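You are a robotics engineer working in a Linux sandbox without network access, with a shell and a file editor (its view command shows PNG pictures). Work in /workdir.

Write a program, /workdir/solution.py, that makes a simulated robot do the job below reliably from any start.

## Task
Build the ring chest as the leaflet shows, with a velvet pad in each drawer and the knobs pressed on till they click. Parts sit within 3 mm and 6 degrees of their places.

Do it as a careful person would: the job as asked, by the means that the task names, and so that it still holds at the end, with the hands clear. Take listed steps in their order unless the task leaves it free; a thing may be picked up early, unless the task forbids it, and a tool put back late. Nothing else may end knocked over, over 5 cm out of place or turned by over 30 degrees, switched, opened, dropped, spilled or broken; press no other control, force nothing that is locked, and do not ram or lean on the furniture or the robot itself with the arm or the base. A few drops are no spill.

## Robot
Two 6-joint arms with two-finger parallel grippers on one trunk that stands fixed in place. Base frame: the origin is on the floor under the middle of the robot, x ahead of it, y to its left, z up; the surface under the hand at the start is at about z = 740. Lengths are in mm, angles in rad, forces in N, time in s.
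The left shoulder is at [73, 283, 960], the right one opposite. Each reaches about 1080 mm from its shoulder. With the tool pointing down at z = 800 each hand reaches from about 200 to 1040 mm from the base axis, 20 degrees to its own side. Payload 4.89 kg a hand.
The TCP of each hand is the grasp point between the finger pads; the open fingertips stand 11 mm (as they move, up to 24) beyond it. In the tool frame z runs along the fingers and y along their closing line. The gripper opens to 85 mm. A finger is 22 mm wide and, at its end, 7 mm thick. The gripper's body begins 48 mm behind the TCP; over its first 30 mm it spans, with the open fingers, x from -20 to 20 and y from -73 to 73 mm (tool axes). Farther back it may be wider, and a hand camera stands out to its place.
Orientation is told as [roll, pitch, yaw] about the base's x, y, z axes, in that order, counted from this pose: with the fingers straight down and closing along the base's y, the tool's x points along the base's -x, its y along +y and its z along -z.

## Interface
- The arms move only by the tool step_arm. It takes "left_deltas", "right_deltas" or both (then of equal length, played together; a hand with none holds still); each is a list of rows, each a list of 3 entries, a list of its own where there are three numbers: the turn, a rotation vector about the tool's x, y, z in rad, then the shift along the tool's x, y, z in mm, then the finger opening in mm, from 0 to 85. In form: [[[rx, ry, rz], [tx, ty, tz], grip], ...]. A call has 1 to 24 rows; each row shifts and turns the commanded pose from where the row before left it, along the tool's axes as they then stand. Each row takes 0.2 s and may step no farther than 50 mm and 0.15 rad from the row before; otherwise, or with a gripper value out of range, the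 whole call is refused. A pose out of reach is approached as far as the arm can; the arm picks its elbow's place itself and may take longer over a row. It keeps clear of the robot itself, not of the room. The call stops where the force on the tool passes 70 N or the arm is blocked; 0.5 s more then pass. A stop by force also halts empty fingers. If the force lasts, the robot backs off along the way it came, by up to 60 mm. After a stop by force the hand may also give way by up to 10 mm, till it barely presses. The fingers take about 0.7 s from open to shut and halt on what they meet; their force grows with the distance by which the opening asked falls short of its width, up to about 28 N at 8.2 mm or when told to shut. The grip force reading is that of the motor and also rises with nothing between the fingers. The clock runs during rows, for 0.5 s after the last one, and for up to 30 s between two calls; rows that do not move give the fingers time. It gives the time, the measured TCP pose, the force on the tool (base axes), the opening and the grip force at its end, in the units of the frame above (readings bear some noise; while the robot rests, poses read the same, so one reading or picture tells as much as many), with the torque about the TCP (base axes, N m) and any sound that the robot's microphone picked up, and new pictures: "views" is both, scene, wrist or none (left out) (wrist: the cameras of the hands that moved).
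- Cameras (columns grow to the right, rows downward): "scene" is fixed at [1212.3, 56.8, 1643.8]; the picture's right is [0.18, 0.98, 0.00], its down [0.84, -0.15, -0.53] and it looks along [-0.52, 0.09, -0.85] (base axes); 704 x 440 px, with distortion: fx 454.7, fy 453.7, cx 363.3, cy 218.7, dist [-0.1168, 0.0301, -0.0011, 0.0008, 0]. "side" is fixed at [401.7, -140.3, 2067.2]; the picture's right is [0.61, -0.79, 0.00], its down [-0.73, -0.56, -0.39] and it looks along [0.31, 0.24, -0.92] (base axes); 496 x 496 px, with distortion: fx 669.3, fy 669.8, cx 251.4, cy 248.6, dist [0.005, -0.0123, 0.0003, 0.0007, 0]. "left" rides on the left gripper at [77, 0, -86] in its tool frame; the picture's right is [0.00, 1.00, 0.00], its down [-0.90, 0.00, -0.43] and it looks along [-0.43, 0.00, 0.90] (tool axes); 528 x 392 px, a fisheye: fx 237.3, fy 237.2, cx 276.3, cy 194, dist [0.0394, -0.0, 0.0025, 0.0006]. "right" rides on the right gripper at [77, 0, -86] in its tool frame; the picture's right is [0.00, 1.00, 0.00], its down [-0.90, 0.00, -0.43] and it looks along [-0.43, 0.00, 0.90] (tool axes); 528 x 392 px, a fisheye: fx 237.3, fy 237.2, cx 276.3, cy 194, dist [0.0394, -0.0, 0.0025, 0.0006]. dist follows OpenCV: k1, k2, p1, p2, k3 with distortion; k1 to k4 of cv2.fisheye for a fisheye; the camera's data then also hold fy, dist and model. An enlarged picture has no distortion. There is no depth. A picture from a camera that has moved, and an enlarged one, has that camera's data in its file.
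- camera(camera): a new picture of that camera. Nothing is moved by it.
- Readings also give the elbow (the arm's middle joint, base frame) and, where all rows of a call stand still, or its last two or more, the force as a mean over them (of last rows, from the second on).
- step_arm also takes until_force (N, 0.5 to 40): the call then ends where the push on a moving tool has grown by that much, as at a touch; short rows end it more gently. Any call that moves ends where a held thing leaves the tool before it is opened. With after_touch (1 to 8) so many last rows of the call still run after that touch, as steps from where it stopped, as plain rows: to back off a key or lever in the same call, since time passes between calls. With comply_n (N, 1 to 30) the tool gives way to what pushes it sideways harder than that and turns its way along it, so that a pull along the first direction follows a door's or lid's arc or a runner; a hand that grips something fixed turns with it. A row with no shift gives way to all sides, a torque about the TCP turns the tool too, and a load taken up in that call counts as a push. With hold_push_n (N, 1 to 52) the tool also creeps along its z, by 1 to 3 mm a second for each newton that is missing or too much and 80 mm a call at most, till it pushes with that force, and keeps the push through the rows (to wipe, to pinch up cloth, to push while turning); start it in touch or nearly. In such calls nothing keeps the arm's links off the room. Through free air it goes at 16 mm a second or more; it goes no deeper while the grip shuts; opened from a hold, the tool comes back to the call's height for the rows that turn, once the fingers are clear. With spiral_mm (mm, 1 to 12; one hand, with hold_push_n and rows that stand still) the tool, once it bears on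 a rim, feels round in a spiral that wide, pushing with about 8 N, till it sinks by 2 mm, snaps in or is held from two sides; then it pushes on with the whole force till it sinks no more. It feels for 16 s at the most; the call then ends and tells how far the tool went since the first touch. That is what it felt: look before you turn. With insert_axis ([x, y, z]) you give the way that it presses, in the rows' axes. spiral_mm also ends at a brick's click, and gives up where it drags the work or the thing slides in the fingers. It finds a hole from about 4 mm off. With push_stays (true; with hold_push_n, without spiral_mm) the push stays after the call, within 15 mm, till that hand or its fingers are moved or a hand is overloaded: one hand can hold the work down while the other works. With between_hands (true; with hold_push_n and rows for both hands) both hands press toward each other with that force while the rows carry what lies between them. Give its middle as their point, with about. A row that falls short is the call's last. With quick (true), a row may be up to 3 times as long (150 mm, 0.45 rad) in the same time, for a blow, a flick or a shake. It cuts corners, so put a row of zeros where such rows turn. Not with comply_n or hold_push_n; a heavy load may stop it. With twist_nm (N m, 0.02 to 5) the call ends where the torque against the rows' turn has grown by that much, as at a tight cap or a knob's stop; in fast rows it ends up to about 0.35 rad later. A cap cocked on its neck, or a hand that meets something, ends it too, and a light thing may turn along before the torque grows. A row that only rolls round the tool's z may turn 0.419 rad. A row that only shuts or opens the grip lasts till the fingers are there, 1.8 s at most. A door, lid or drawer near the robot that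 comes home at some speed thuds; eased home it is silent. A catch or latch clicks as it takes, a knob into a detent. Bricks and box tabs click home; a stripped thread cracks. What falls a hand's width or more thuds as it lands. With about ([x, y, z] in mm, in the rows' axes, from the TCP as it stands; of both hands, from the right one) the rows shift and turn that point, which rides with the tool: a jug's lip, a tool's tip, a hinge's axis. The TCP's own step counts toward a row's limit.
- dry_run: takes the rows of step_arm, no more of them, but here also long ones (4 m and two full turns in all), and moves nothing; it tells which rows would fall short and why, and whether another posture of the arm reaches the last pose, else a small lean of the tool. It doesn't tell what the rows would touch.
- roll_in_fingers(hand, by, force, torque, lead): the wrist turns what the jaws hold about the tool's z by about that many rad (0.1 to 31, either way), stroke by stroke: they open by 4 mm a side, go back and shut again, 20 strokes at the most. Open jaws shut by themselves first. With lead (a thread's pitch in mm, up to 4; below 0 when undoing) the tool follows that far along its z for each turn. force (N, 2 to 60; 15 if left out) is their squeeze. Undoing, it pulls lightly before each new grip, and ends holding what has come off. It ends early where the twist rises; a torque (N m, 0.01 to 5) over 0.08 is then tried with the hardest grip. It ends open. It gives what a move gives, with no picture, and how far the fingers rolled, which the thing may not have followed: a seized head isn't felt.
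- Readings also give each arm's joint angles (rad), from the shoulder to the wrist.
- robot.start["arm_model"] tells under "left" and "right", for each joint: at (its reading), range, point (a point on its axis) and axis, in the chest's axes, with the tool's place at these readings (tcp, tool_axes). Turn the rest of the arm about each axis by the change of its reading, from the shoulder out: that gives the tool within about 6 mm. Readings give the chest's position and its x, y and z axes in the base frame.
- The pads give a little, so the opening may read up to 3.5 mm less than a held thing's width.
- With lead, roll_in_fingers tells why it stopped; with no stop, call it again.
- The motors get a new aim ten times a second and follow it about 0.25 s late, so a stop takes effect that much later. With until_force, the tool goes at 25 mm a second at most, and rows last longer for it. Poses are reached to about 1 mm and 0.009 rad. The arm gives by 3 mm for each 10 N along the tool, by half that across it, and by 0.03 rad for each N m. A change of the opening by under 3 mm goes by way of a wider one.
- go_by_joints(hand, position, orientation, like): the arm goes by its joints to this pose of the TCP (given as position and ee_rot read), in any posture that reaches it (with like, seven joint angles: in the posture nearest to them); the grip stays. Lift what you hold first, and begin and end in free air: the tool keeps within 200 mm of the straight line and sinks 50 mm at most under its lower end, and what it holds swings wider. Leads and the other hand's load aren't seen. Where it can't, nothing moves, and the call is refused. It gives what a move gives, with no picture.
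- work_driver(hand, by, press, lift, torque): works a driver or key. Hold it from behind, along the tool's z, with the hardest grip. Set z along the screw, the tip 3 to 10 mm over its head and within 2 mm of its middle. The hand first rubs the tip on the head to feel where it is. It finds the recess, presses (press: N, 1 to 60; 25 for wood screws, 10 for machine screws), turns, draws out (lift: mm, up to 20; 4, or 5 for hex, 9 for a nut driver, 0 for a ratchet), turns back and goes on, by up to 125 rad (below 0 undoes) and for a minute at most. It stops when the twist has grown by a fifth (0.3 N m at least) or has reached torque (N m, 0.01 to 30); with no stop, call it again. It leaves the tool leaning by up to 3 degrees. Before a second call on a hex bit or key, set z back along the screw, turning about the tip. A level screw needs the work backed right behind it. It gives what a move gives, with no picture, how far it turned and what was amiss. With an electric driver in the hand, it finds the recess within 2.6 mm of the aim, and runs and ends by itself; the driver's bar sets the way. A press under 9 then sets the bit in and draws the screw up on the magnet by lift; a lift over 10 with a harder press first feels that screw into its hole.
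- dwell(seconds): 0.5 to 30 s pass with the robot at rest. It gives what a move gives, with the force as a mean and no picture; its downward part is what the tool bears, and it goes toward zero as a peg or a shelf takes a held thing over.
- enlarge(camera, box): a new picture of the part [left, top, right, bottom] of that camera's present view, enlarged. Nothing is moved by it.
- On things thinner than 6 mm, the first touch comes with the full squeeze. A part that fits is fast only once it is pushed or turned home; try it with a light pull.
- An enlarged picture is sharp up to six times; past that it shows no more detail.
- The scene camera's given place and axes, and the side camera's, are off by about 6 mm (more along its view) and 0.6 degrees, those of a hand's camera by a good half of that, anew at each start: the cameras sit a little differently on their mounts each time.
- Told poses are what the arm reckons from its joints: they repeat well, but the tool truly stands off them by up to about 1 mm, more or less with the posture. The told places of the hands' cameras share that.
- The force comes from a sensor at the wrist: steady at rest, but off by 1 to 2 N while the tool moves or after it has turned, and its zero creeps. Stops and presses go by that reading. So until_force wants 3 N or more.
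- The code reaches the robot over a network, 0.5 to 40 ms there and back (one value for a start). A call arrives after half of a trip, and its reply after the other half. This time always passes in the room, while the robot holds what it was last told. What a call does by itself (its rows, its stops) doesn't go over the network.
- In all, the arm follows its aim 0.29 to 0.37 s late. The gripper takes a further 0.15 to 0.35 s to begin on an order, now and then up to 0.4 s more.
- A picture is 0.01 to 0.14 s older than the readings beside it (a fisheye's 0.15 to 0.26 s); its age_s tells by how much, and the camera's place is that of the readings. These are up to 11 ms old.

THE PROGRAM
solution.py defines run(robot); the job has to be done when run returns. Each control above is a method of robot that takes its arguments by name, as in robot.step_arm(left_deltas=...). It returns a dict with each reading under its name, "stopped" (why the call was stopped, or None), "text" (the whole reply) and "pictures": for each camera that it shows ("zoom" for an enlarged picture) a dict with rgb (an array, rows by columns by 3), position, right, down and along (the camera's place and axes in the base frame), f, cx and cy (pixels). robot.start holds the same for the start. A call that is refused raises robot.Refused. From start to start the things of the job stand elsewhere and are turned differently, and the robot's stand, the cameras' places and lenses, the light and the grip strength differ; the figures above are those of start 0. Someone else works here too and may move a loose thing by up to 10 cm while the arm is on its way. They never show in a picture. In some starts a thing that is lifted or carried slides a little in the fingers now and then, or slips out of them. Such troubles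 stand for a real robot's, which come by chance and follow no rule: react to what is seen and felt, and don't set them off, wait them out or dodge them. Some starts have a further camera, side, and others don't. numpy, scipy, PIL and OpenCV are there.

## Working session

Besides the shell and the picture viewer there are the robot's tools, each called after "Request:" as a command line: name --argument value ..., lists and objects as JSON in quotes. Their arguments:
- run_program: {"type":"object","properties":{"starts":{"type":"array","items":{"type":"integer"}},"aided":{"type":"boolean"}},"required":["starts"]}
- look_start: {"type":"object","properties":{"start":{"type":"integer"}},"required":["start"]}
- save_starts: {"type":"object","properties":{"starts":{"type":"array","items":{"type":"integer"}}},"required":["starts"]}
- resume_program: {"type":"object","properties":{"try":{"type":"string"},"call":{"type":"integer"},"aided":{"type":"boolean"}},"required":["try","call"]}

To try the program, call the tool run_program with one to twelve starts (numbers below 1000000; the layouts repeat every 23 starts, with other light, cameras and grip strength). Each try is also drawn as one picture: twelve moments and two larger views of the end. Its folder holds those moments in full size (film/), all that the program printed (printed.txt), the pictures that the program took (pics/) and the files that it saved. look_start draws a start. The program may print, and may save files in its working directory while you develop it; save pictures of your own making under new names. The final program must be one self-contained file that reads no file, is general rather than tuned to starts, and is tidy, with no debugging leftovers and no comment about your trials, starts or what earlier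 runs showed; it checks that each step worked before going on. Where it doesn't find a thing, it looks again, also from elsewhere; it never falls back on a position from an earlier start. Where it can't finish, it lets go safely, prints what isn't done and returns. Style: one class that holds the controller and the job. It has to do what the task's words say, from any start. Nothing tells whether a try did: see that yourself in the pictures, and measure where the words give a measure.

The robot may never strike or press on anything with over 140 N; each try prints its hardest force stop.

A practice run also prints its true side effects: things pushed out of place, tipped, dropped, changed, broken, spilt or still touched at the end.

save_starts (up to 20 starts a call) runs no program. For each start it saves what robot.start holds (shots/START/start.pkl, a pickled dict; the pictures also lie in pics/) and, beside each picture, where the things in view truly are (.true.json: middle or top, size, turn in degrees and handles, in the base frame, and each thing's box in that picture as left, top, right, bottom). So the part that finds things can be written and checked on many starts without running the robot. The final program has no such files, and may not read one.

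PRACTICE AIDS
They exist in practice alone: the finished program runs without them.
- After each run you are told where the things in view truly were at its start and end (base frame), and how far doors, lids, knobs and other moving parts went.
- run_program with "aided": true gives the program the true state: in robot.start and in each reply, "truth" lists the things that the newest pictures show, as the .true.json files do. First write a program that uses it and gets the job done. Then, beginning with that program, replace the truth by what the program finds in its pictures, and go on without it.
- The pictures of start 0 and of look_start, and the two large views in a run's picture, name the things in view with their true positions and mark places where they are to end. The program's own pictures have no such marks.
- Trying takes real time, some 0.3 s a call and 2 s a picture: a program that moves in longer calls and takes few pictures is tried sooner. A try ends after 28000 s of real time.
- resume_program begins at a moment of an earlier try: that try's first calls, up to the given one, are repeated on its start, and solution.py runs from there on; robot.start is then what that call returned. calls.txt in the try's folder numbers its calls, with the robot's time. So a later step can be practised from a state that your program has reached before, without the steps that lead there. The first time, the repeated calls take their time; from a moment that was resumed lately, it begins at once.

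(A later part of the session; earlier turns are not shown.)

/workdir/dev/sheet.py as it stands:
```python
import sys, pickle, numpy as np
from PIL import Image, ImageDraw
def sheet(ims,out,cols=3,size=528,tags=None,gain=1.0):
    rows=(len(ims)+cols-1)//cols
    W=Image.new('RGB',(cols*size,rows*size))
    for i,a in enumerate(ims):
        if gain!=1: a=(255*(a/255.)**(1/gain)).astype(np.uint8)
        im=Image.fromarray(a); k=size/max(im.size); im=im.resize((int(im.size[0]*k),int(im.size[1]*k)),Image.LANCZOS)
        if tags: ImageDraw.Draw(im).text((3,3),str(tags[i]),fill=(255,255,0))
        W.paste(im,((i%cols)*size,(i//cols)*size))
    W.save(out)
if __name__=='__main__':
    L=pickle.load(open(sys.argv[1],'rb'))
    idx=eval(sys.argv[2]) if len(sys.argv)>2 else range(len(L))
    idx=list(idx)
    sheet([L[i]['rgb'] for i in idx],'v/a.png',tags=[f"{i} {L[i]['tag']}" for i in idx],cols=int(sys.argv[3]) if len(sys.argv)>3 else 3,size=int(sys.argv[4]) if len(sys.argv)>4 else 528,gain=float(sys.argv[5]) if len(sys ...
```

```bash
cd /workdir && wc src/main.py && sed -n 1,420p src/main.py
```

```text
 1141  6747 58200 src/main.py
"""Builds the ring chest: a pad in each drawer, the drawers in the case, the knobs on.

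Poses are 4 x 4 matrices in mm, angles in degrees. A part's origin is the middle of its
underside, and its x points from the front to the back. A hand's origin is its TCP, its y
the closing line and its z the way back to the wrist. A block is a box, given as the map
from the cube -1..1 onto it.
"""
import itertools

import cv2
import numpy as np
from numpy.linalg import inv, norm
from scipy.ndimage import gaussian_filter1d
from scipy.optimize import least_squares
from scipy.spatial import ConvexHull
from scipy.spatial.transform import Rotation


def frame(x=0.0, y=0.0, z=0.0, heading=0.0, tilt=0.0, roll=0.0):
    """A pose, or an array of poses. A positive tilt lifts the x axis."""
    values = np.stack(np.broadcast_arrays(x, y, z, roll, np.negative(tilt), heading), -1)
    flat = values.reshape(-1, 6).astype(float)
    poses = np.tile(np.eye(4), (len(flat), 1, 1))
    poses[:, :3, :3] = Rotation.from_euler("xyz", flat[:, 3:], degrees=True).as_matrix()
    poses[:, :3, 3] = flat[:, :3]
    return poses.reshape(values.shape[:-1] + (4, 4))


def coordinates(pose):
    """The arguments of frame that give this pose."""
    roll, pitch, heading = Rotation.from_matrix(pose[:3, :3]).as_euler("xyz", degrees=True)
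    return np.array([*pose[:3, 3], heading, -pitch, roll])


def twist(motion):
    """The pose made by a rotation vector in rad and a shift."""
    pose = np.eye(4)
    pose[:3, :3] = Rotation.from_rotvec(motion[:3]).as_matrix()
    pose[:3, 3] = motion[3:]
    return pose


def turn_of(pose):
    return Rotation.from_matrix(pose[:3, :3]).as_rotvec()


def apply(pose, points):
    return points @ np.swapaxes(pose[..., :3, :3], -1, -2) + pose[..., None, :3, 3]


def unit(vectors):
    return vectors / (norm(vectors, axis=-1, keepdims=True) + 1e-12)


def lattice(x0, x1, y0, y1, spacing):
    x, y = np.mgrid[x0:x1:spacing, y0:y1:spacing]
    return np.stack([x, y, 0.0 * x], -1)


def block(x0, x1, y0, y1, z0, z1):
    box = np.diag([abs(x1 - x0) / 2, abs(y1 - y0) / 2, abs(z1 - z0) / 2, 1.0])
    box[:3, 3] = (x0 + x1) / 2, (y0 + y1) / 2, (z0 + z1) / 2
    return box


def swell(blocks, margin):
    grown = np.array(blocks, float).reshape(-1, 4, 4)
    grown[:, :3, :3] *= 1 + margin / norm(grown[:, :3, :3], axis=1, keepdims=True)
    return grown


def gap(first, second):
    """A lower bound of the distance between two sets of blocks, at most 20 mm."""
    first, second = np.reshape(first, (-1, 4, 4)), np.reshape(second, (-1, 4, 4))
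    apart = second[None, :, :3, 3] - first[:, None, :3, 3]
    spans = abs(first[:, None, :3, :3]).sum(3) + abs(second[None, :, :3, :3]).sum(3)
    i, j = np.nonzero((abs(apart) - spans).max(2) < 20)
    a, b = first[i, :3, :3], second[j, :3, :3]
    rows_a, rows_b = a.swapaxes(1, 2), b.swapaxes(1, 2)
    skew = np.cross(rows_a[:, :, None], rows_b[:, None]).reshape(-1, 9, 3)
    axes = unit(np.concatenate([rows_a, rows_b, skew], 1))
    free = abs(axes @ apart[i, j, :, None])[..., 0] - abs(axes @ a).sum(2) - abs(axes @ b).sum(2)
    return free.max(1).min(initial=20.0)


def hidden(eye, points, blocks):
    """Which points lie in or behind one of the blocks."""
    into = inv(blocks)
    start = apply(into, eye[None])
    ray = apply(into, points) - start + 1e-12
    low, high = (-1 - start) / ray, (1 - start) / ray
    enter, leave = np.minimum(low, high).max(2), np.maximum(low, high).min(2)
    return ((enter < leave) & (enter < 1) & (leave > 0)).any(0)


def slab(x0, x1, y0, y1, z0, z1, bevel):
    """The corners of a box with bevelled edges."""
    box = block(x0, x1, y0, y1, z0, z1)
    return np.vstack([box[:3, 3] + CUBE * (box.diagonal()[:3] - bevel * (1 - axis))
                      for axis in np.eye(3)])


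def lathe(*profile):
    """The corners of a solid of revolution, from pairs of radius and height."""
    angles = np.linspace(0, 2 * np.pi, 36, endpoint=False)
    return np.array([[r * np.cos(a), r * np.sin(a), z] for r, z in profile for a in angles])


CUBE = np.array(list(itertools.product((-1.0, 1.0), repeat=3)))
TOOL = np.diag([-1.0, 1.0, -1.0, 1.0])
SIDES = {"left": 1, "right": -1}
OTHER = {"left": "right", "right": "left"}

# The leaflet's drawers from the bottom up, and each one's place in the case.
SLOTS = {"green": frame(-4.1, 0, 6.0), "cream": frame(-4.1, 0, 40.4), "pink": frame(-4.1, 0, 74.8)}
PAD_SEAT = frame(z=3.0)
KNOB_SEAT = frame(-39.0, 0, 15.0, tilt=90)
LID_TOP = 111.2

WALL = ((0, 3), (2.5, 3), (2.5, 29), (1.5, 30), (0, 30))
SOLIDS = {
    "case": [slab(-43.5, 43.5, -43, 43, 0, 6, 1), slab(-43.5, 40.5, -37, 37, 106.2, LID_TOP, 1),
             slab(-43.5, 34.9, -32.7, -29.7, 6, 106.2, 0.5),
             slab(-43.5, 34.9, 29.7, 32.7, 6, 106.2, 0.5),
             slab(34.9, 37.9, -32.7, 32.7, 6, 106.2, 0.5),
             slab(-43.5, 34.9, -29.7, 29.7, 37.4, 40.4, 0.5),
             slab(-43.5, 34.9, -29.7, 29.7, 71.8, 74.8, 0.5)],
    "drawer": [slab(-39, 39, -29, 29, 0, 3, 0.5)]
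    + [np.array([(x, s * (29 - d), z) for x in (-39, 39) for d, z in WALL]) for s in (-1, 1)]
    + [np.array([(s * (39 - d), y, z) for y in (-26.5, 26.5) for d, z in WALL]) for s in (-1, 1)]
    + [apply(KNOB_SEAT, lathe((2, 0), (2, 5), (1, 6)))],
    "pad": [slab(-35.7, 35.7, -25.7, 25.7, 0, 7, 1.6)]
    + [slab(x - 9.75, x + 9.75, -9, 9, 5.3, 22, 3.4) for x in (-20, 0, 20)],
    "knob": [lathe((6, 0), (6, 1.55), (4.6, 2.55)), lathe((4.6, 2.55), (4.6, 5)),
             lathe((4.6, 5), (7.5, 7), (7.5, 14), (6, 15.55))],
}
BULK = {
    "case": np.array([block(-43.5, 43.5, -43, 43, 0, 6), block(-43.5, 40.5, -37, 37, 6, LID_TOP)]),
    "drawer": np.array([block(-39, 39, -29, 29, 0, 30), block(-45, -39, -2, 2, 13, 17)]),
    "pad": np.array([block(-35.7, 35.7, -25.7, 25.7, 0, 7), block(-30, 30, -9, 9, 7, 22)]),
    "knob": np.array([block(-7.5, 7.5, -7.5, 7.5, 0, 15.6)]),
}

# What the fingers close on, along a part's x and along its y.
WIDTHS = {"case": (84, 74), "drawer": (78, 58), "pad": (59.5, 18), "knob": (15, 15)}
# Hand poses in the part's frame.
DRAWER_GRIPS = [frame(-27.1, 0, 25.0, tilt=25), frame(-28.7, 0, 25.1, tilt=33)]
PAD_GRIPS = [frame(0, 0, 33), frame(-4.4, 0, 34.8, tilt=12), frame(-9.5, 0, 35.4, tilt=24),
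             frame(4.4, 0, 34.8, tilt=-12)]
KNOB_GRIPS = [frame(11.3, 0, 26.4, tilt=-50)]
GRIPS = {
    "case": [frame(heading=h) @ frame(0, 0, 108.7, tilt=t) for t in (0, 15, 30, 42) for h in (0, 180)],
    "drawer": DRAWER_GRIPS + [frame(heading=h) @ frame(-t / 5, 0, 25, tilt=t)
                              for t in (0, 25) for h in (0, 180)],
    "pad": PAD_GRIPS + [frame(-14, 0, 35, tilt=38)] + [frame(heading=90) @ grip for grip in (
        frame(0, 0, 28), frame(-6, 0, 30.5, tilt=20), frame(-11, 0, 30.7, tilt=38))],
    "knob": KNOB_GRIPS,
}
# Turns about a part's own z that leave it the same.
SYMMETRY = {"case": [0], "drawer": [0], "pad": [0, 180], "knob": range(0, 360, 15)}

# How far a fit may turn (rad) and shift (mm) a part, as standard deviations.
LOOSE = np.array([0.01, 0.01, 0.1, 10, 10, 10])
ON_TABLE = np.array([1e-6, 1e-6, 0.3, 10, 10, 0.3])
UPRIGHT = np.array([0.002, 0.002, 0.3, 10, 10, 1.0])
IN_HAND = np.array([0.02, 0.3, 0.02, 5, 0.5, 5])
IN_SLOT = np.array([0.001, 0.001, 0.01, 5, 0.7, 0.3])

HOVER = 70.0
MARGIN = 4.0


class ChestBuilder:
    """The two arms, what their cameras have found, and the steps of the leaflet."""

    def __init__(self, robot):
        self.robot = robot
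        self.reading = dict(robot.start)
        self.aim = {hand: self.pose(hand) for hand in SIDES}
        self.opening = {hand: 85.0 for hand in SIDES}
        self.level = {hand: 740.0 for hand in SIDES}
        self.mount, self.base = {}, {}
        for hand in SIDES:
            picture = robot.start["pictures"][hand]
            camera = np.eye(4)
            axes = np.transpose([picture[key] for key in ("right", "down", "along")])
            camera[:3, :3] = Rotation.from_matrix(axes).as_matrix()
            camera[:3, 3] = picture["position"]
            self.mount[hand] = inv(self.pose(hand)) @ camera
            self.base[hand] = np.add(robot.start["chest position"],
                                     robot.start["arm_model"][hand]["point"][0])
        self.edges = {kind: self.edge_model(solids) for kind, solids in SOLIDS.items()}
        self.calibrated = set()
        self.parts = {}
        self.held = {}
        self.leaflet = np.zeros((0, 4, 4))
        self.table = None
        self.worker = None
        self.holding_case = False
        self.lined, self.shelved, self.knobbed = [], [], []

    # ------------------------------------------------------------------ the job

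    def run(self):
        steps = []
        for colour in SLOTS:
            steps.append((f"the pad in the {colour} drawer", self.line_drawer, colour))
            steps.append((f"the {colour} drawer in the case", self.shelve_drawer, colour))
        steps += [(f"the knob on the {colour} drawer", self.mount_knob, colour) for colour in SLOTS]
        for number, (_, action, colour) in enumerate(steps):
            if not self.attempt(action, colour):
                print("Not done:", "; ".join(step[0] for step in steps[number:]))
                return

    def attempt(self, action, colour):
        """Looks the table over and does one step, starting afresh when something goes wrong."""
        for _ in range(4):
            try:
                self.survey()
                self.calibrate()
                action(colour)
                self.withdraw()
                return True
            except (RuntimeError, self.robot.Refused) as trouble:
                print("Trouble:", trouble)
                self.withdraw()
        return False

    def line_drawer(self, colour):
        """Lowers a pad into the drawer."""
        if colour in self.lined:
            return
        seats = self.part(colour) @ PAD_SEAT @ frame(heading=SYMMETRY["pad"])

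        def seat_for(hand, grip):
            for seat in seats:
                poses = frame(z=[0, 35, HOVER]) @ seat @ grip
                if self.is_clear(hand, poses, 23, skip=[colour]):
                    return seat
            return None

        hand = self.fetch(self.nearest("pad", seats[0]), PAD_GRIPS,
                          lambda hand, grip: seat_for(hand, grip) is not None)
        seat = seat_for(hand, inv(self.held[hand][1]))
        if seat is None:
            raise RuntimeError("the pad can't be brought to the drawer")
        seat = inv(self.parts[colour]) @ seat
        self.travel(hand, self.carrying(hand, self.parts[colour] @ seat @ frame(z=35)))
        view = self.look(hand, self.bulk(colour), self.load(hand))
        self.check_held(hand, view)
        drawer = self.locate(colour, view)
        self.settle(hand, drawer @ seat @ frame(z=31), [0, 0, 4])
        self.move(hand, [frame(z=-32) @ self.aim[hand]], pace=4, until_force=4)
        height = (inv(drawer @ seat) @ self.pose(hand) @ self.held[hand][1])[2, 3]
        if height > 2:
            self.move(hand, [frame(z=38 - height) @ self.aim[hand]])
            raise RuntimeError(f"the pad stopped {height:.0f} mm above the drawer's floor")
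        self.release(hand, 23)
        self.move(hand, [frame(z=HOVER) @ self.aim[hand]])
        view = self.look(hand, self.bulk(colour))
        self.check_lining(colour, self.locate(colour, view), view)
        self.lined.append(colour)

    def check_lining(self, colour, drawer, view):
        seat = drawer @ PAD_SEAT
        walls = drawer @ np.array([block(-39, -36.5, -29, 29, 0, 30), block(36.5, 39, -29, 29, 0, 30),
                                   block(-39, 39, -29, -26.5, 0, 30), block(-39, 39, 26.5, 29, 0, 30)])
        pad, match = self.fit("pad", seat, view, [0.05, 0.05, 0.01, 0.7, 0.7, 3], 2, walls, seat)
        if match < 0.4 or abs((inv(seat) @ pad)[2, 3]) > 2.5:
            raise RuntimeError(f"no pad is seen lying in the {colour} drawer")

    def shelve_drawer(self, colour):
        """Slides the drawer into its slot and pushes it home."""
        if colour not in self.shelved:
            self.arrange_case()
            hand = self.worker
            self.look_at_front(hand, 25)
            self.fetch(colour, DRAWER_GRIPS, lambda taker, grip: taker == hand)
            slot = SLOTS[colour] @ frame(z=0.7)
            self.travel(hand, self.carrying(hand, self.parts["case"] @ slot @ frame(-92)))
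            view = self.look(hand, self.load(hand))
            self.check_held(hand, view)
            case = self.parts["case"]
            self.settle(hand, case @ slot @ frame(-82), -5 * case[:3, 0])
            ahead = frame(*case[:3, 0] * 47) @ self.aim[hand]
            self.move(hand, [ahead], pace=4, until_force=5)
            if norm(self.pose(hand)[:3, 3] - ahead[:3, 3]) > 4:
                self.move(hand, [frame(*case[:3, 0] * -60) @ ahead], pace=8)
                raise RuntimeError(f"the {colour} drawer met something on its way in")
            self.release(hand, 68)
            self.shelved.append(colour)
            self.move(hand, [frame(*case[:3, 0] * -45, ) @ frame(z=15) @ self.aim[hand]])
            self.push_home(hand, colour, 35)
        case, view = self.look_at_front(self.worker, 25)
        drawer = self.shelved_pose(colour, case, view)
        proud = -(inv(case @ SLOTS[colour]) @ drawer)[0, 3]
        if proud > 1.5:
            raise RuntimeError(f"the {colour} drawer stands out by {proud:.0f} mm")

    def push_home(self, hand, colour, proud):
        """Pushes the drawer's front with the fingertips, one on each side of the stud."""
        home = self.parts["case"] @ SLOTS[colour]
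        touch = frame(-39 - 21.2, 0, 15 + 15.3, tilt=30)
        self.move(hand, [home @ frame(-proud - 14) @ touch], opening=22, rest=4)
        self.move(hand, [home @ frame(0.3) @ touch], pace=4, until_force=5)
        self.move(hand, [home @ frame(-30) @ touch])

    def mount_knob(self, colour):
        """Presses a knob on the drawer's stud while the other hand holds the case down."""
        self.arrange_case()
        hand = self.worker
        seat = SLOTS[colour] @ KNOB_SEAT
        self.fetch(self.nearest("knob", self.parts["case"]), KNOB_GRIPS,
                   lambda taker, grip: taker == hand)
        self.travel(hand, self.carrying(hand, self.parts["case"] @ seat @ frame(24, 0, 18)))
        self.hold_case(OTHER[hand])
        case = self.parts["case"]
        view = self.look(hand, case @ SLOTS[colour] @ block(-40, -39, -36, 36, -6, 34)[None], self.load(hand))
        case = self.locate("case", view, UPRIGHT)
        drawer = self.shelved_pose(colour, case, view)
        self.check_held(hand, self.look(hand, self.load(hand)))
        self.settle(hand, self.spun(hand, drawer @ KNOB_SEAT @ frame(z=8)), -4 * case[:3, 0])
        start = self.aim[hand]
        for depth in range(3, 20):
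            reply = self.move(hand, [frame(*case[:3, 0] * depth) @ start], pace=2)
            print(depth, reply["text"][-200:] if "click" in reply["text"] else "", reply[hand + "_force"], (inv(drawer @ KNOB_SEAT) @ self.pose(hand) @ self.held[hand][1])[:3, 3].round(2))
            if reply["stopped"] or "click" in reply["text"] or norm(reply[hand + "_force"]) > 35:
                break
        self.move(hand, [frame(*case[:3, 0] * 8) @ start])
        self.release(hand, 26)
        self.move(hand, [frame(*case[:3, 0] * -25) @ self.aim[hand]])
        self.knobbed.append(colour)

    def spun(self, hand, knob):
        """The knob's pose, spun about its axis so that the hand holding it is level."""
        poses = knob @ frame(heading=np.arange(-30, 30, 0.25))
        return poses[abs((poses @ inv(self.held[hand][1]))[:, 2, 1]).argmin()]

    # ------------------------------------------------------------------ the case

    def hold_pose(self, hand, case):
        """Where this hand can bear on the lid, or None."""
        lid = (case @ frame(z=LID_TOP))[:3, 3]
        reach = lid - self.base[hand]
        for tilt, turn in itertools.product((0, 12, 24), (0, 40, -40)):
            heading = np.degrees(np.arctan2(reach[1], reach[0])) + turn * SIDES[hand]
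            pose = frame(*lid, heading) @ frame(z=11 * np.sin(np.radians(tilt)), tilt=tilt) @ frame(z=23.5)
            press = case @ SLOTS["pink"] @ KNOB_SEAT @ frame([0, 24], 0, [0, 18]) @ KNOB_GRIPS[0]
            poses = frame(z=[-10, 25]) @ pose
            if (self.is_clear(hand, poses, 30, skip=["case"]) and
                    gap(self.body(hand, poses, 30), self.body(OTHER[hand], press, 15)) >= 20):
                return pose
        return None

    def hold_case(self, hand):
        pose = self.hold_pose(hand, self.parts["case"])
        if pose is None:
            raise RuntimeError("the second hand can't reach the case")
        self.travel(hand, frame(z=12) @ pose, 30)
        self.holding_case = True
        if not self.move(hand, [frame(z=-4) @ pose], pace=3, until_force=4)["stopped"]:
            raise RuntimeError("the lid wasn't felt under the fingers")
        self.move(hand, [frame(z=-9) @ self.aim[hand]], pace=2)

    def is_workable(self, hand, case, margin):
        """Whether the hand could do the rest of the job with the case standing so."""
        forecourt = case @ block(-140, 45, -48, 48, 0, 110)
        if self.inland(apply(forecourt, CUBE)).min() < margin:
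            return False
        others = self.others("case")
        if gap(forecourt, others) < margin:
            return False
        for slot in SLOTS.values():
            poses = np.concatenate([case @ slot @ frame([-95, -30]) @ DRAWER_GRIPS[0],
                                    case @ slot @ KNOB_SEAT @ frame([0, 24], 0, [0, 18]) @ KNOB_GRIPS[0]])
            if not self.is_clear(hand, poses, 58, skip=["case"], margin=margin, stretch=800 - margin):
                return False
        return (self.is_clear(hand, self.front_view(case, 25)[None], 85, skip=["case"])
                and self.hold_pose(OTHER[hand], case) is not None)

    def arrange_case(self):
        """Turns and shifts the case, if need be, so that both hands can work at it."""
        case = self.part("case")
        if self.worker is None:
            drawers = [self.parts[colour][1, 3] for colour in SLOTS if colour in self.parts]
            self.worker = "left" if sum(drawers) > 0 else "right"
        if self.is_workable(self.worker, case, MARGIN):
            return
        takers = [(hand, grip) for grip in GRIPS["case"] for hand in SIDES
                  if self.can_take(hand, "case", case, grip)]
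        spots = self.spots(20)
        headings = SIDES[self.worker] * np.arange(-75, 16, 15)
        sites = frame(spots[:, :1], spots[:, 1:], case[2, 3], headings).reshape(-1, 4, 4)
        cost = norm(sites[:, :2, 3] - case[:2, 3], axis=1) + np.tile(abs(abs(headings) - 30), len(spots))
        most = self.within_reach(None)
        for site in sites[np.argsort(cost)]:
            if self.is_workable(self.worker, site, 15) and self.within_reach(site) == most:
                for hand, grip in takers:
                    if self.can_take(hand, "case", site, grip):
                        self.pick(hand, "case", case, grip)
                        self.put_down(hand, site)
                        self.park(OTHER[self.worker])
                        return
        raise RuntimeError("there is no place where both hands can work at the case")

    def within_reach(self, site):
        """How many loose parts can be taken with the case at this site, or with no case."""
        parts = self.parts
        self.parts = {name: pose for name, pose in parts.items() if name != "case"}
        loose = list(self.parts.items())
        if site is not None:
            self.parts["case"] = site
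        count = sum(any(self.takers(name, pose, DRAWER_GRIPS if name in SLOTS else None))
                    for name, pose in loose)
        self.parts = parts
        return count

    def front_view(self, case, tilt):
        return case @ frame(-215, 0, 175, tilt=tilt) @ frame(77, 0, -86)
```

```bash
cd /workdir && cat dev/mk.sh dev/wrap.py dev/rep.py dev/ed.py; ls runs dev
```

```text
cat /workdir/src/main.py /workdir/dev/wrap.py $1 > /workdir/solution.py


import pickle, time, traceback, copy
np.set_printoptions(precision=2, suppress=True, linewidth=200)
class Spy:
    def __init__(s, r): s.r=r; s.start=r.start; s.Refused=r.Refused; s.n=0; s.t=0
    def __getattr__(s, k):
        f=getattr(s.r,k)
        def g(**a):
            rep=f(**a); s.n+=1; s.t=rep.get('t',s.t)
            odd=[l for l in rep['text'].split('\n') if l and not l.startswith(('t:','left_','right_','chest','1.','picture','left joints','right joints')) and 'cx and cy' not in l]
            if rep['stopped'] or odd: print(f'   #{s.n} t={s.t}',k,'STOP' if rep['stopped'] else '',' | '.join(odd)[:400])
            return rep
        return g
class Dev(ChestBuilder):
    def __init__(s, r):
        s.scores={}; s.views=[]; s.fits=[]; s.quiet=False; super().__init__(Spy(r))
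    def say(s,*a): print(f'#{s.robot.n} t={s.robot.t}',*a)
    def look(s,*a,**k):
        v=super().look(*a,**k); v['id']=len(s.views); s.views.append({**v,'rgb':cv2.imencode('.png',v['rgb'])[1]}); return v
    def interpret(s,views,wanted):
        s.quiet=True; super().interpret(views,wanted); s.quiet=False
        s.say('survey',[v['id'] for v in views],' '.join(f"{n}({c[0]:.0f},{c[1]:.0f},{c[3]:.0f})" for n,p in s.parts.items() for c in [coordinates(p)]),'min %.2f'%min(s.scores[n] for n in s.parts))
        s.fits.append(dict(survey=[v['id'] for v in views],wanted=wanted,parts=dict(s.parts),mount=dict(s.mount),level=dict(s.level),lined=list(s.lined),shelved=list(s.shelved),knobbed=list(s.knobbed)))
    def fit(s,kind,pose,view,*a,**k):
        m=dict(s.mount); out=super().fit(kind,pose,view,*a,**k); views=[view]
        if not s.quiet:
            d=inv(pose)@out[0]; s.say(f'  fit{len(s.fits)}',kind,[v['id'] for v in views],'match %.2f'%out[1],'d',d[:3,3],np.degrees(turn_of(d)))
            s.fits.append(dict(kind=kind,pose=pose,views=[v['id'] for v in views],a=a,k=k,out=out,mount0=m,mount=dict(s.mount),level=dict(s.level)))
        return out
    def solve_mount(s,h,n,v):
        m=s.mount[h]; super().solve_mount(h,n,v); d=inv(m)@s.mount[h]; s.say('  mount',s.mount[h][:3,3],d[:3,3],np.degrees(turn_of(d)),'level %.2f rms %.3f'%(s.level[h],s.rms))
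    def attempt(s,action,colour):
        s.say('=====',action.__name__,colour,round(time.time()-s.t0)); return super().attempt(action,colour)
    def pick(s,h,n,p,g):
        s.say('pick',h,n,coordinates(p@g)); super().pick(h,n,p,g); print('    width',s.reading[h+'_gripper_width'])
    def put_down(s,h,p,*a,**k): s.say('put',h,coordinates(p)); return super().put_down(h,p,*a,**k)
    def settle(s,h,goal,back,*a,**k):
        n=s.robot.n; super().settle(h,goal,back,*a,**k); e=inv(goal)@s.pose(h)@s.held[h][1]; s.say('  settled',s.robot.n-n,e[:3,3],np.degrees(turn_of(e)))
def run(robot):
    d=Dev(robot); d.t0=time.time()
    try: d.run()
    except Exception: print(traceback.format_exc())
    pickle.dump(dict(views=d.views,fits=d.fits),open('log.pkl','wb'))
    print('END',d.lined,d.shelved,d.knobbed,round(time.time()-d.t0))
import sys,pickle; sys.path[:0]=['src','dev']
from main import *
from show import draw,classes
from sheet import sheet
np.set_printoptions(precision=2,suppress=True,linewidth=160)
class R: Refused=ZeroDivisionError
def openrun(d):
    import glob
    d=glob.glob(f'runs/{d}')[0]; L=pickle.load(open(d+'/log.pkl','rb'))
    for v in L['views']: v['rgb']=cv2.imdecode(v['rgb'],1)
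    r=R(); r.start=pickle.load(open('shots/0/start.pkl','rb')); b=ChestBuilder(r); b.scores={}
    return b,L['views'],L['fits']
def screens_of(f):
    return f['a'][2] if len(f['a'])>2 else f['k'].get('screens',())
def refit(b,V,f):
    b.mount=dict(f['mount0']); b.level=dict(f['level']); return b.fit(f['kind'],f['pose'],V[f['views'][0]],*f['a'],**f['k'])
if __name__=='__main__':
    b,V,F=openrun(sys.argv[1]); ims=[]; tags=[]; args=sys.argv[2:]; again='re' in args
    up=2
    for a in args:
        if a=='re': continue
        if a[0]=='v': ims.append((255*(V[int(a[1:])]['rgb']/255.)**.75).astype(np.uint8)); tags.append(a); continue
        f=F[int(a)]; b.mount=dict(f['mount']); b.level=dict(f['level']); out=f['out']
        if again: out=refit(b,V,f); print(a,out[1],(inv(f['out'][0])@out[0])[:3,3])
        for i in f['views']: ims.append(draw(b,V[i],f['kind'],out[0],screens=screens_of(f),up=up)); tags.append(f"fit{a} v{i} {out[1]:.2f}")
    n=len(ims); sheet(ims,'v/a.png',min(n,2 if n<5 else 3 if n<10 else 4),{1:1056,2:800,3:700,4:700}.get(n,528 if n<10 else 400),tags)
class Ed:
    def __init__(s,f='/workdir/src/main.py'): s.f=f; s.s=open(f).read()
    def rep(s,a,b):
        assert a in s.s,a
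        s.s=s.s.replace(a,b)
    def cut(s,a,b,new):
        i=s.s.index(a); j=s.s.index(b,i); s.s=s.s[:i]+new+s.s[j:]
    def save(s): open(s.f,'w').write(s.s)
dev:
ba.pkl
ba.py
col.py
e1.py
e2.py
e3.py
e4.py
e5.py
e6.py
e7.py
ed.py
fit.py
grip.py
lib.py
mk.sh
mock.py
rep.py
sheet.py
show.py
surv.py
wrap.py

runs:
003_start6
004_start6
005_start6
006_start6
007_start6
008_start6
009_start0
009_start1
009_start10
009_start11
009_start2
009_start3
009_start4
009_start5
009_start6
009_start7
009_start8
009_start9
010_start12
010_start13
010_start14
010_start15
010_start16
010_start17
010_start18
010_start19
010_start20
010_start21
010_start22
010_start7
011_start1
```

```bash
cd /workdir && sed -n 420,790p src/main.py
```

```text
    def look_at_front(self, hand, tilt):
        self.travel(hand, self.front_view(self.parts["case"], tilt), 85)
        view = self.look(hand, self.bulk("case"))
        return self.locate("case", view, UPRIGHT), view

    def shelved_pose(self, colour, case, view):
        home = case @ SLOTS[colour]
        inside = case @ block(-41.5, 44, -40, 40, 0, LID_TOP)[None]
        drawer, match = self.fit("drawer", home, view, IN_SLOT, 1.5, swell(inside, -1), home)
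        if match < 0.4:
            raise RuntimeError(f"the {colour} drawer isn't seen in its slot")
        return drawer

    # ------------------------------------------------------------------ handling

    @staticmethod
    def kind(name):
        return "drawer" if name in SLOTS else name.split()[0]

    def part(self, name):
        if name not in self.parts:
            raise RuntimeError(f"the {name} {self.kind(name) * (name in SLOTS)} isn't to be seen")
        return self.parts[name]

    def nearest(self, kind, pose):
        names = [name for name in self.parts if self.kind(name) == kind]
        if not names:
            raise RuntimeError(f"no loose {kind} is to be seen")
        return min(names, key=lambda name: norm(self.parts[name][:3, 3] - pose[:3, 3]))

    def width(self, name, grip):
        return WIDTHS[self.kind(name)][int(abs(grip[1, 1]) > 0.7)]

    def can_take(self, hand, name, pose, grip):
        grasp = pose @ grip
        poses = np.concatenate([grasp @ frame(z=[0, 20, 45, HOVER]), frame(z=[15]) @ grasp])
        return self.is_clear(hand, poses, self.width(name, grip) + 11, skip=[name])

    def takers(self, name, pose, grips=None, suits=lambda hand, grip: True):
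        """Yields each hand, pose of the part and grip by which it can be taken."""
        kind = self.kind(name)
        poses = pose @ frame(heading=SYMMETRY[kind])
        for grip, hand in itertools.product(grips or GRIPS[kind], SIDES):
            if suits(hand, grip):
                strain = self.arm(hand, poses @ grip)[0]
                for turned in poses[np.argsort(strain)[:(strain < 1).sum()]]:
                    if self.can_take(hand, name, turned, grip):
                        yield hand, turned, grip

    def fetch(self, name, grips, suits):
        """Picks the part up in a way that suits, moving it nearer first if need be."""
        way = next(self.takers(name, self.part(name), grips, suits), None)
        if way is None:
            self.relay(name, grips, suits)
            way = next(self.takers(name, self.parts[name], grips, suits), None)
        if way is None:
            raise RuntimeError(f"the {name} can't be taken")
        self.pick(way[0], name, *way[1:])
        return way[0]

    def relay(self, name, grips, suits):
        """Sets the part down at the nearest free spot from which it can be taken as wanted."""
        pose = self.parts[name]
        firsts = list(self.takers(name, pose))
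        if firsts:
            hand = firsts[0][0]
            for spot in self.resting_places(hand, name, pose):
                first = next((way for way in firsts if way[0] == hand and
                              self.can_take(hand, name, spot @ inv(pose) @ way[1], way[2])), None)
                nearby = frame([0, 10, 0, 0], [0, 0, 10, -10]) @ spot
                if first and all(next(self.takers(name, near, grips, suits), None) for near in nearby):
                    self.pick(hand, name, *first[1:])
                    self.put_down(hand, spot @ inv(pose) @ first[1])
                    return
        raise RuntimeError(f"the {name} is out of reach")

    def resting_places(self, hand, name, pose):
        """Yields poses on the free table, the nearest first."""
        spots = self.spots(30)
        others = self.others(name)
        if self.worker and "case" in self.parts:
            others = np.concatenate([others, self.parts["case"] @ block(-150, 0, -50, 50, 0, 110)[None]])
        upright = frame(*-pose[:2, 3]) @ pose
        for x, y in spots[np.argsort(norm(spots - pose[:2, 3], axis=1))]:
            for heading in (0, 45, -45, 90, -90, 135, -135, 180):
                spot = frame(x, y, 0, heading) @ upright
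                if gap(spot @ BULK[self.kind(name)], others) >= 20:
                    yield spot

    def pick(self, hand, name, pose, grip):
        width = self.width(name, grip)
        opening = width + 11
        self.park(OTHER[hand])
        self.parts[name] = pose
        self.travel(hand, pose @ grip @ frame(z=HOVER), opening)
        pose = self.locate(name, self.look(hand, self.bulk(name)))
        self.move(hand, [pose @ grip @ frame(z=25)], rest=0)
        self.insist(self.move(hand, [pose @ grip], pace=5, until_force=8))
        self.grip(hand, max(width - 10, 0))
        felt = self.reading[hand + "_gripper_width"]
        if not width - 4 < felt < width + 2:
            self.grip(hand, opening)
            self.move(hand, [self.aim[hand] @ frame(z=HOVER)])
            raise RuntimeError(f"the fingers closed to {felt:.0f} mm on the {name}")
        self.held[hand] = name, inv(grip)
        del self.parts[name]
        self.insist(self.move(hand, [frame(z=8) @ self.aim[hand]], pace=4))

    def put_down(self, hand, pose):
        name = self.held[hand][0]
        self.travel(hand, self.carrying(hand, frame(z=8) @ pose))
        self.move(hand, [self.carrying(hand, frame(z=-1) @ pose)], pace=2, until_force=4)
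        self.release(hand, self.width(*self.held[hand]) + 11)
        self.parts[name] = pose
        self.move(hand, [self.aim[hand] @ frame(z=HOVER)])

    def release(self, hand, opening):
        del self.held[hand]
        self.grip(hand, opening)

    def carrying(self, hand, pose):
        """The hand's pose that brings what it holds to this pose."""
        return pose @ inv(self.held[hand][1])

    def check_held(self, hand, view):
        """Measures how the part really sits in the fingers."""
        name, seat = self.held[hand]
        pose, match = self.fit(self.kind(name), view["pose"] @ seat, view, IN_HAND, 3, pivot=view["pose"])
        if match < 0.4:
            raise RuntimeError(f"the {name} isn't seen in the fingers")
        self.held[hand] = name, inv(view["pose"]) @ pose

    def withdraw(self):
        """Sets down whatever is held and takes both hands away."""
        if self.holding_case:
            hand = OTHER[self.worker]
            self.move(hand, [frame(z=35) @ self.aim[hand]], pace=6)
            self.holding_case = False
            self.park(hand)
        for hand, (name, seat) in list(self.held.items()):
            self.release(hand, self.width(name, seat) + 11)
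        for hand in SIDES:
            self.park(hand)

    # ------------------------------------------------------------------ moving

    def pose(self, hand):
        pose = np.eye(4)
        pose[:3, :3] = Rotation.from_euler("xyz", self.reading[hand + "_ee_rot"]).as_matrix()
        pose[:3, 3] = self.reading[hand + "_position"]
        return pose

    def between(self, hand, start, end, pace, turn=7.0):
        """Poses on the straight way from start to end, turning the way the wrist allows."""
        ends = np.array([coordinates(start), coordinates(end)])
        reach = ends[:, :2] - self.base[hand][:2]
        azimuth = np.degrees(np.arctan2(reach[:, 1], reach[:, 0])) + 10 * SIDES[hand]
        ends[:, 3] = azimuth + (ends[:, 3] - azimuth + 180) % 360 - 180
        change = ends[1] - ends[0]
        count = int(max(norm(change[:3]) / pace, norm(change[3:]) / turn)) + 1
        return frame(*np.linspace(ends[0], ends[1], count + 1)[1:].T)

    def move(self, hand, corners, opening=None, pace=30.0, rest=2, **options):
        """Moves straight from corner to corner, by pace mm a row. Gives the last reply."""
        if opening is not None:
            self.opening[hand] = float(opening)
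        poses = []
        for start, end in zip([self.aim[hand]] + corners, corners):
            poses += [start] * bool(poses) + list(self.between(hand, start, end, pace))
        poses += [poses[-1] if poses else self.aim[hand]] * rest
        for first in range(0, len(poses), 24):
            chain = np.array([self.aim[hand]] + poses[first:first + 24]) @ TOOL
            rows = [[turn_of(step).tolist(), step[:3, 3].tolist(), self.opening[hand]]
                    for step in inv(chain[:-1]) @ chain[1:]]
            reply = self.robot.step_arm(**{hand + "_deltas": rows}, **options)
            self.reading.update(reply)
            self.aim[hand] = self.pose(hand) if reply["stopped"] else chain[-1] @ TOOL
            if reply["stopped"]:
                break
        if hand in self.held:
            name = self.held[hand][0]
            if reply[hand + "_gripper_width"] < self.width(*self.held[hand]) - 6:
                del self.held[hand]
                raise RuntimeError(f"the {name} slipped out of the fingers")
        return reply

    def grip(self, hand, opening):
        self.move(hand, [], opening, rest=1)

    @staticmethod
    def insist(reply):
        if reply["stopped"]:
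            raise RuntimeError(f"a move was stopped: {reply['stopped']}")

    def settle(self, hand, goal, back):
        """Brings the held part to the goal. Each try comes from back, as the joints stick."""
        aim = self.carrying(hand, goal)
        for _ in range(5):
            self.insist(self.move(hand, [frame(*back) @ aim, aim], pace=5, rest=4))
            error = goal @ inv(self.pose(hand) @ self.held[hand][1])
            miss = (error @ goal - goal)[:3, 3]
            if norm(np.cross(miss, unit(np.array(back)))) < 0.2 and norm(turn_of(error)) < 0.005:
                break
            aim = error @ aim

    def park(self, hand):
        home = frame(600, 540 * SIDES[hand], 1030)
        if norm(self.aim[hand][:3, 3] - home[:3, 3]) > 10:
            self.travel(hand, home, 85)

    def travel(self, hand, goal, opening=None):
        """Goes to the goal by the first way that is clear."""
        start = self.aim[hand]
        width = max(self.reading[hand + "_gripper_width"], opening or 0)
        for corners in self.routes(hand, start, goal):
            if all(self.is_clear(hand, self.between(hand, a, b, 12), width, travelling=True)
                   for a, b in zip([start] + corners, corners)):
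                self.insist(self.move(hand, corners, opening, 20 if hand in self.held else 40, rest=3))
                if norm(self.pose(hand)[:3, 3] - goal[:3, 3]) > 5:
                    self.aim[hand] = self.pose(hand)
                    raise RuntimeError(f"the {hand} hand fell short of its goal")
                return
        raise RuntimeError(f"there is no clear way for the {hand} hand")

    def routes(self, hand, start, goal):
        """Yields ways as lists of corners, the best first.

        A load is carried low and as it stood, and is turned and raised near its goal.
        """
        def at(pose, place):
            return frame(*(place - pose[:2, 3])) @ pose

        if hand in self.held:
            spots = np.vstack([goal[:2, 3], start[:2, 3], self.spots(35)])
            cost = norm(spots - start[:2, 3], axis=1) + 2 * norm(spots - goal[:2, 3], axis=1)
            for spot in spots[np.argsort(cost)[:120]]:
                yield [at(start, spot), at(goal, spot), goal]
        else:
            yield [goal]
        for rise, pull in itertools.product((20, 32, 60, 100, 150, 210, 280), (0, 70, 150)):
            height = min(start[2, 3], goal[2, 3]) + rise
            corners = []
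            for pose in (start, goal):
                inward = unit(self.base[hand][:2] - pose[:2, 3])
                corners.append(frame(*pull * inward, max(height - pose[2, 3], 0)) @ pose)
            yield corners + [goal]

    # ------------------------------------------------------------------ room

    def arm(self, hand, poses, stretch=806.0):
        """For each pose of the hand: the arm's strain (1 at a limit), and its links' blocks."""
        side, base, up = SIDES[hand], self.base[hand], poses[:, :3, 2]
        wrist = poses[:, :3, 3] + 242.1 * up
        reach = (wrist - base)[:, :2]
        azimuth = (np.arctan2(reach[:, 1], reach[:, 0])
                   + np.arcsin(side * 134 / np.maximum(norm(reach, axis=1), 134)))
        across = np.stack([-np.sin(azimuth), np.cos(azimuth), 0 * azimuth], 1)
        link = unit(np.cross(across, up))
        knuckle = wrist - 100 * link
        cuff = knuckle + side * 134 * across
        span = norm(cuff - base, axis=1, keepdims=True)
        along = np.minimum((425 ** 2 - 392.2 ** 2 + span ** 2) / (2 * span), 425)
        way = (cuff - base) / span
        elbow = base + along * way + np.sqrt(425 ** 2 - along ** 2) * np.cross(way, across)
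        spin = np.arccos(np.clip((link * poses[:, :3, 0]).sum(1), -1, 1))
        strain = np.max([span[:, 0] / stretch, spin / 2.85, abs((across * up).sum(1)) / 0.85], 0)
        links = []
        for a, b, side_way in ((elbow, cuff, across), (cuff, knuckle, link),
                               (knuckle, wrist, across), (wrist, wrist - 90 * up, link)):
            axis = unit(b - a)
            columns = [(b - a) / 2 + 52 * axis, 42 * side_way, 42 * np.cross(axis, side_way), (a + b) / 2]
            box = np.tile(np.eye(4), (len(poses), 1, 1))
            box[:, :3] = np.stack(columns, 2)
            links.append(box)
        return strain, np.stack(links, 1)

    @staticmethod
    def gripper(opening):
        """The gripper's blocks; the last is its camera."""
        half = opening / 2
        tip = -np.interp(opening, [18, 40, 58, 70, 85], [24, 22.6, 19.2, 16, 11])
        palm = max(66, half + 32)
        blocks = []
        for s in (-1, 1):
            blocks += [block(-11, 11, s * half, s * (half + 7), tip, tip + 38),
                       block(-8, 8, s * half, s * (half + 13.5), tip + 6, tip + 43),
                       block(-20, 20, s * (half - 4), s * (half + 32), tip + 43, 48)]
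        return np.array(blocks + [block(-20, 20, -palm, palm, 48, 100), block(28, 57, -18, 18, 83, 122),
                                  block(-102, -36, -15, 15, 82, 128)])

    def body(self, hand, poses, opening):
        return np.concatenate([poses[:, None] @ self.gripper(opening), self.arm(hand, poses)[1]], 1)

    def bulk(self, name):
        """The blocks of a part where it stands; the case's take in its studs and knobs."""
        blocks = [BULK[self.kind(name)]]
        if name == "case":
            blocks += [SLOTS[colour] @ BULK["drawer"][1:] for colour in self.shelved]
            blocks += [SLOTS[colour] @ KNOB_SEAT @ BULK["knob"] for colour in self.knobbed]
        return self.parts[name] @ np.concatenate(blocks)

    def load(self, hand):
        name, seat = self.held[hand]
        return self.pose(hand) @ seat @ BULK[self.kind(name)]

    def others(self, *skip):
        """The blocks of everything on the table but these parts."""
        return np.concatenate([self.leaflet] + [self.bulk(name) for name in self.parts if name not in skip])

    def is_clear(self, hand, poses, opening, skip=(), margin=MARGIN, stretch=806.0, travelling=False):
        """Whether the hand reaches these poses and touches nothing there.

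        When travelling, its load and the other arm count too.
        """
        if self.arm(hand, poses, stretch)[0].max() >= 1:
            return False
        blocks = self.body(hand, poses, opening)
        room = [self.others(*skip), block(0, 2000, -2000, 2000, 0, self.level[hand] - margin)[None]]
        if travelling:
            margin -= 1.5
            room.append(swell(self.body(OTHER[hand], self.aim[OTHER[hand]][None], 30), 10))
            if hand in self.held:
                name, seat = self.held[hand]
                blocks = np.concatenate([blocks, poses[:, None] @ seat @ BULK[self.kind(name)]], 1)
        return gap(blocks, np.concatenate(room)) >= margin

    def inland(self, points):
        """How far the points lie inside the rim of the table that was seen."""
        return -(points[:, :2] @ self.table[:, :2].T + self.table[:, 2]).max(1)

    def spots(self, spacing):
        grid = lattice(500, 1050, -600, 600, spacing)[..., :2].reshape(-1, 2)
        return grid[self.inland(grid) > 55]

    # ------------------------------------------------------------------ seeing

    def look(self, hand, *blocks):
        """An enlarged picture of these blocks, or a wide one of the table."""
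        pose = self.pose(hand)
        box = [141, 8, 411, 291]
        if blocks:
            lens = self.robot.start["pictures"][hand]
            corners = apply(swell(np.concatenate(blocks), 7), CUBE).reshape(-1, 3)
            rays = apply(inv(pose @ self.mount[hand]), corners)
            flat = rays[:, :2] / rays[:, 2:]
            window = np.array([[x, y] for x in (flat[:, 0].min(), flat[:, 0].max())
                               for y in (flat[:, 1].min(), flat[:, 1].max())])
            angle = np.arctan(norm(window, axis=1, keepdims=True))
            pixels = unit(window) * angle * (1 + 0.04 * angle ** 2) * lens["f"] + [lens["cx"], lens["cy"]]
            pixels = np.clip(pixels, 0, lens["rgb"].shape[1::-1])
            box = [*np.floor(pixels.min(0)), *np.ceil(pixels.max(0))]
        picture = self.robot.enlarge(camera=hand, box=[int(edge) for edge in box])["pictures"]["zoom"]
        screens = swell(pose @ self.gripper(self.reading[hand + "_gripper_width"])[:-1], 1.5)
        return dict(picture, hand=hand, pose=pose, screens=screens)

    def camera(self, view):
        return view["pose"] @ self.mount[view["hand"]]

    def project(self, view, points):
        rays = apply(inv(self.camera(view)), np.reshape(points, (-1, 3)))
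        pixels = view["f"] * rays[:, :2] / np.maximum(rays[:, 2:], 1) + [view["cx"], view["cy"]]
        return pixels.reshape(np.shape(points)[:-1] + (2,))

    def sample(self, view, image, points, outside=0.0):
        """The image's values where these points are seen."""
        column, row = np.moveaxis(self.project(view, points).round().astype(int), -1, 0)
        inside = (column >= 0) & (column < image.shape[1]) & (row >= 0) & (row < image.shape[0])
        return np.where(inside, image[row * inside, column * inside], outside)

    def paint(self, view, corners, value):
```

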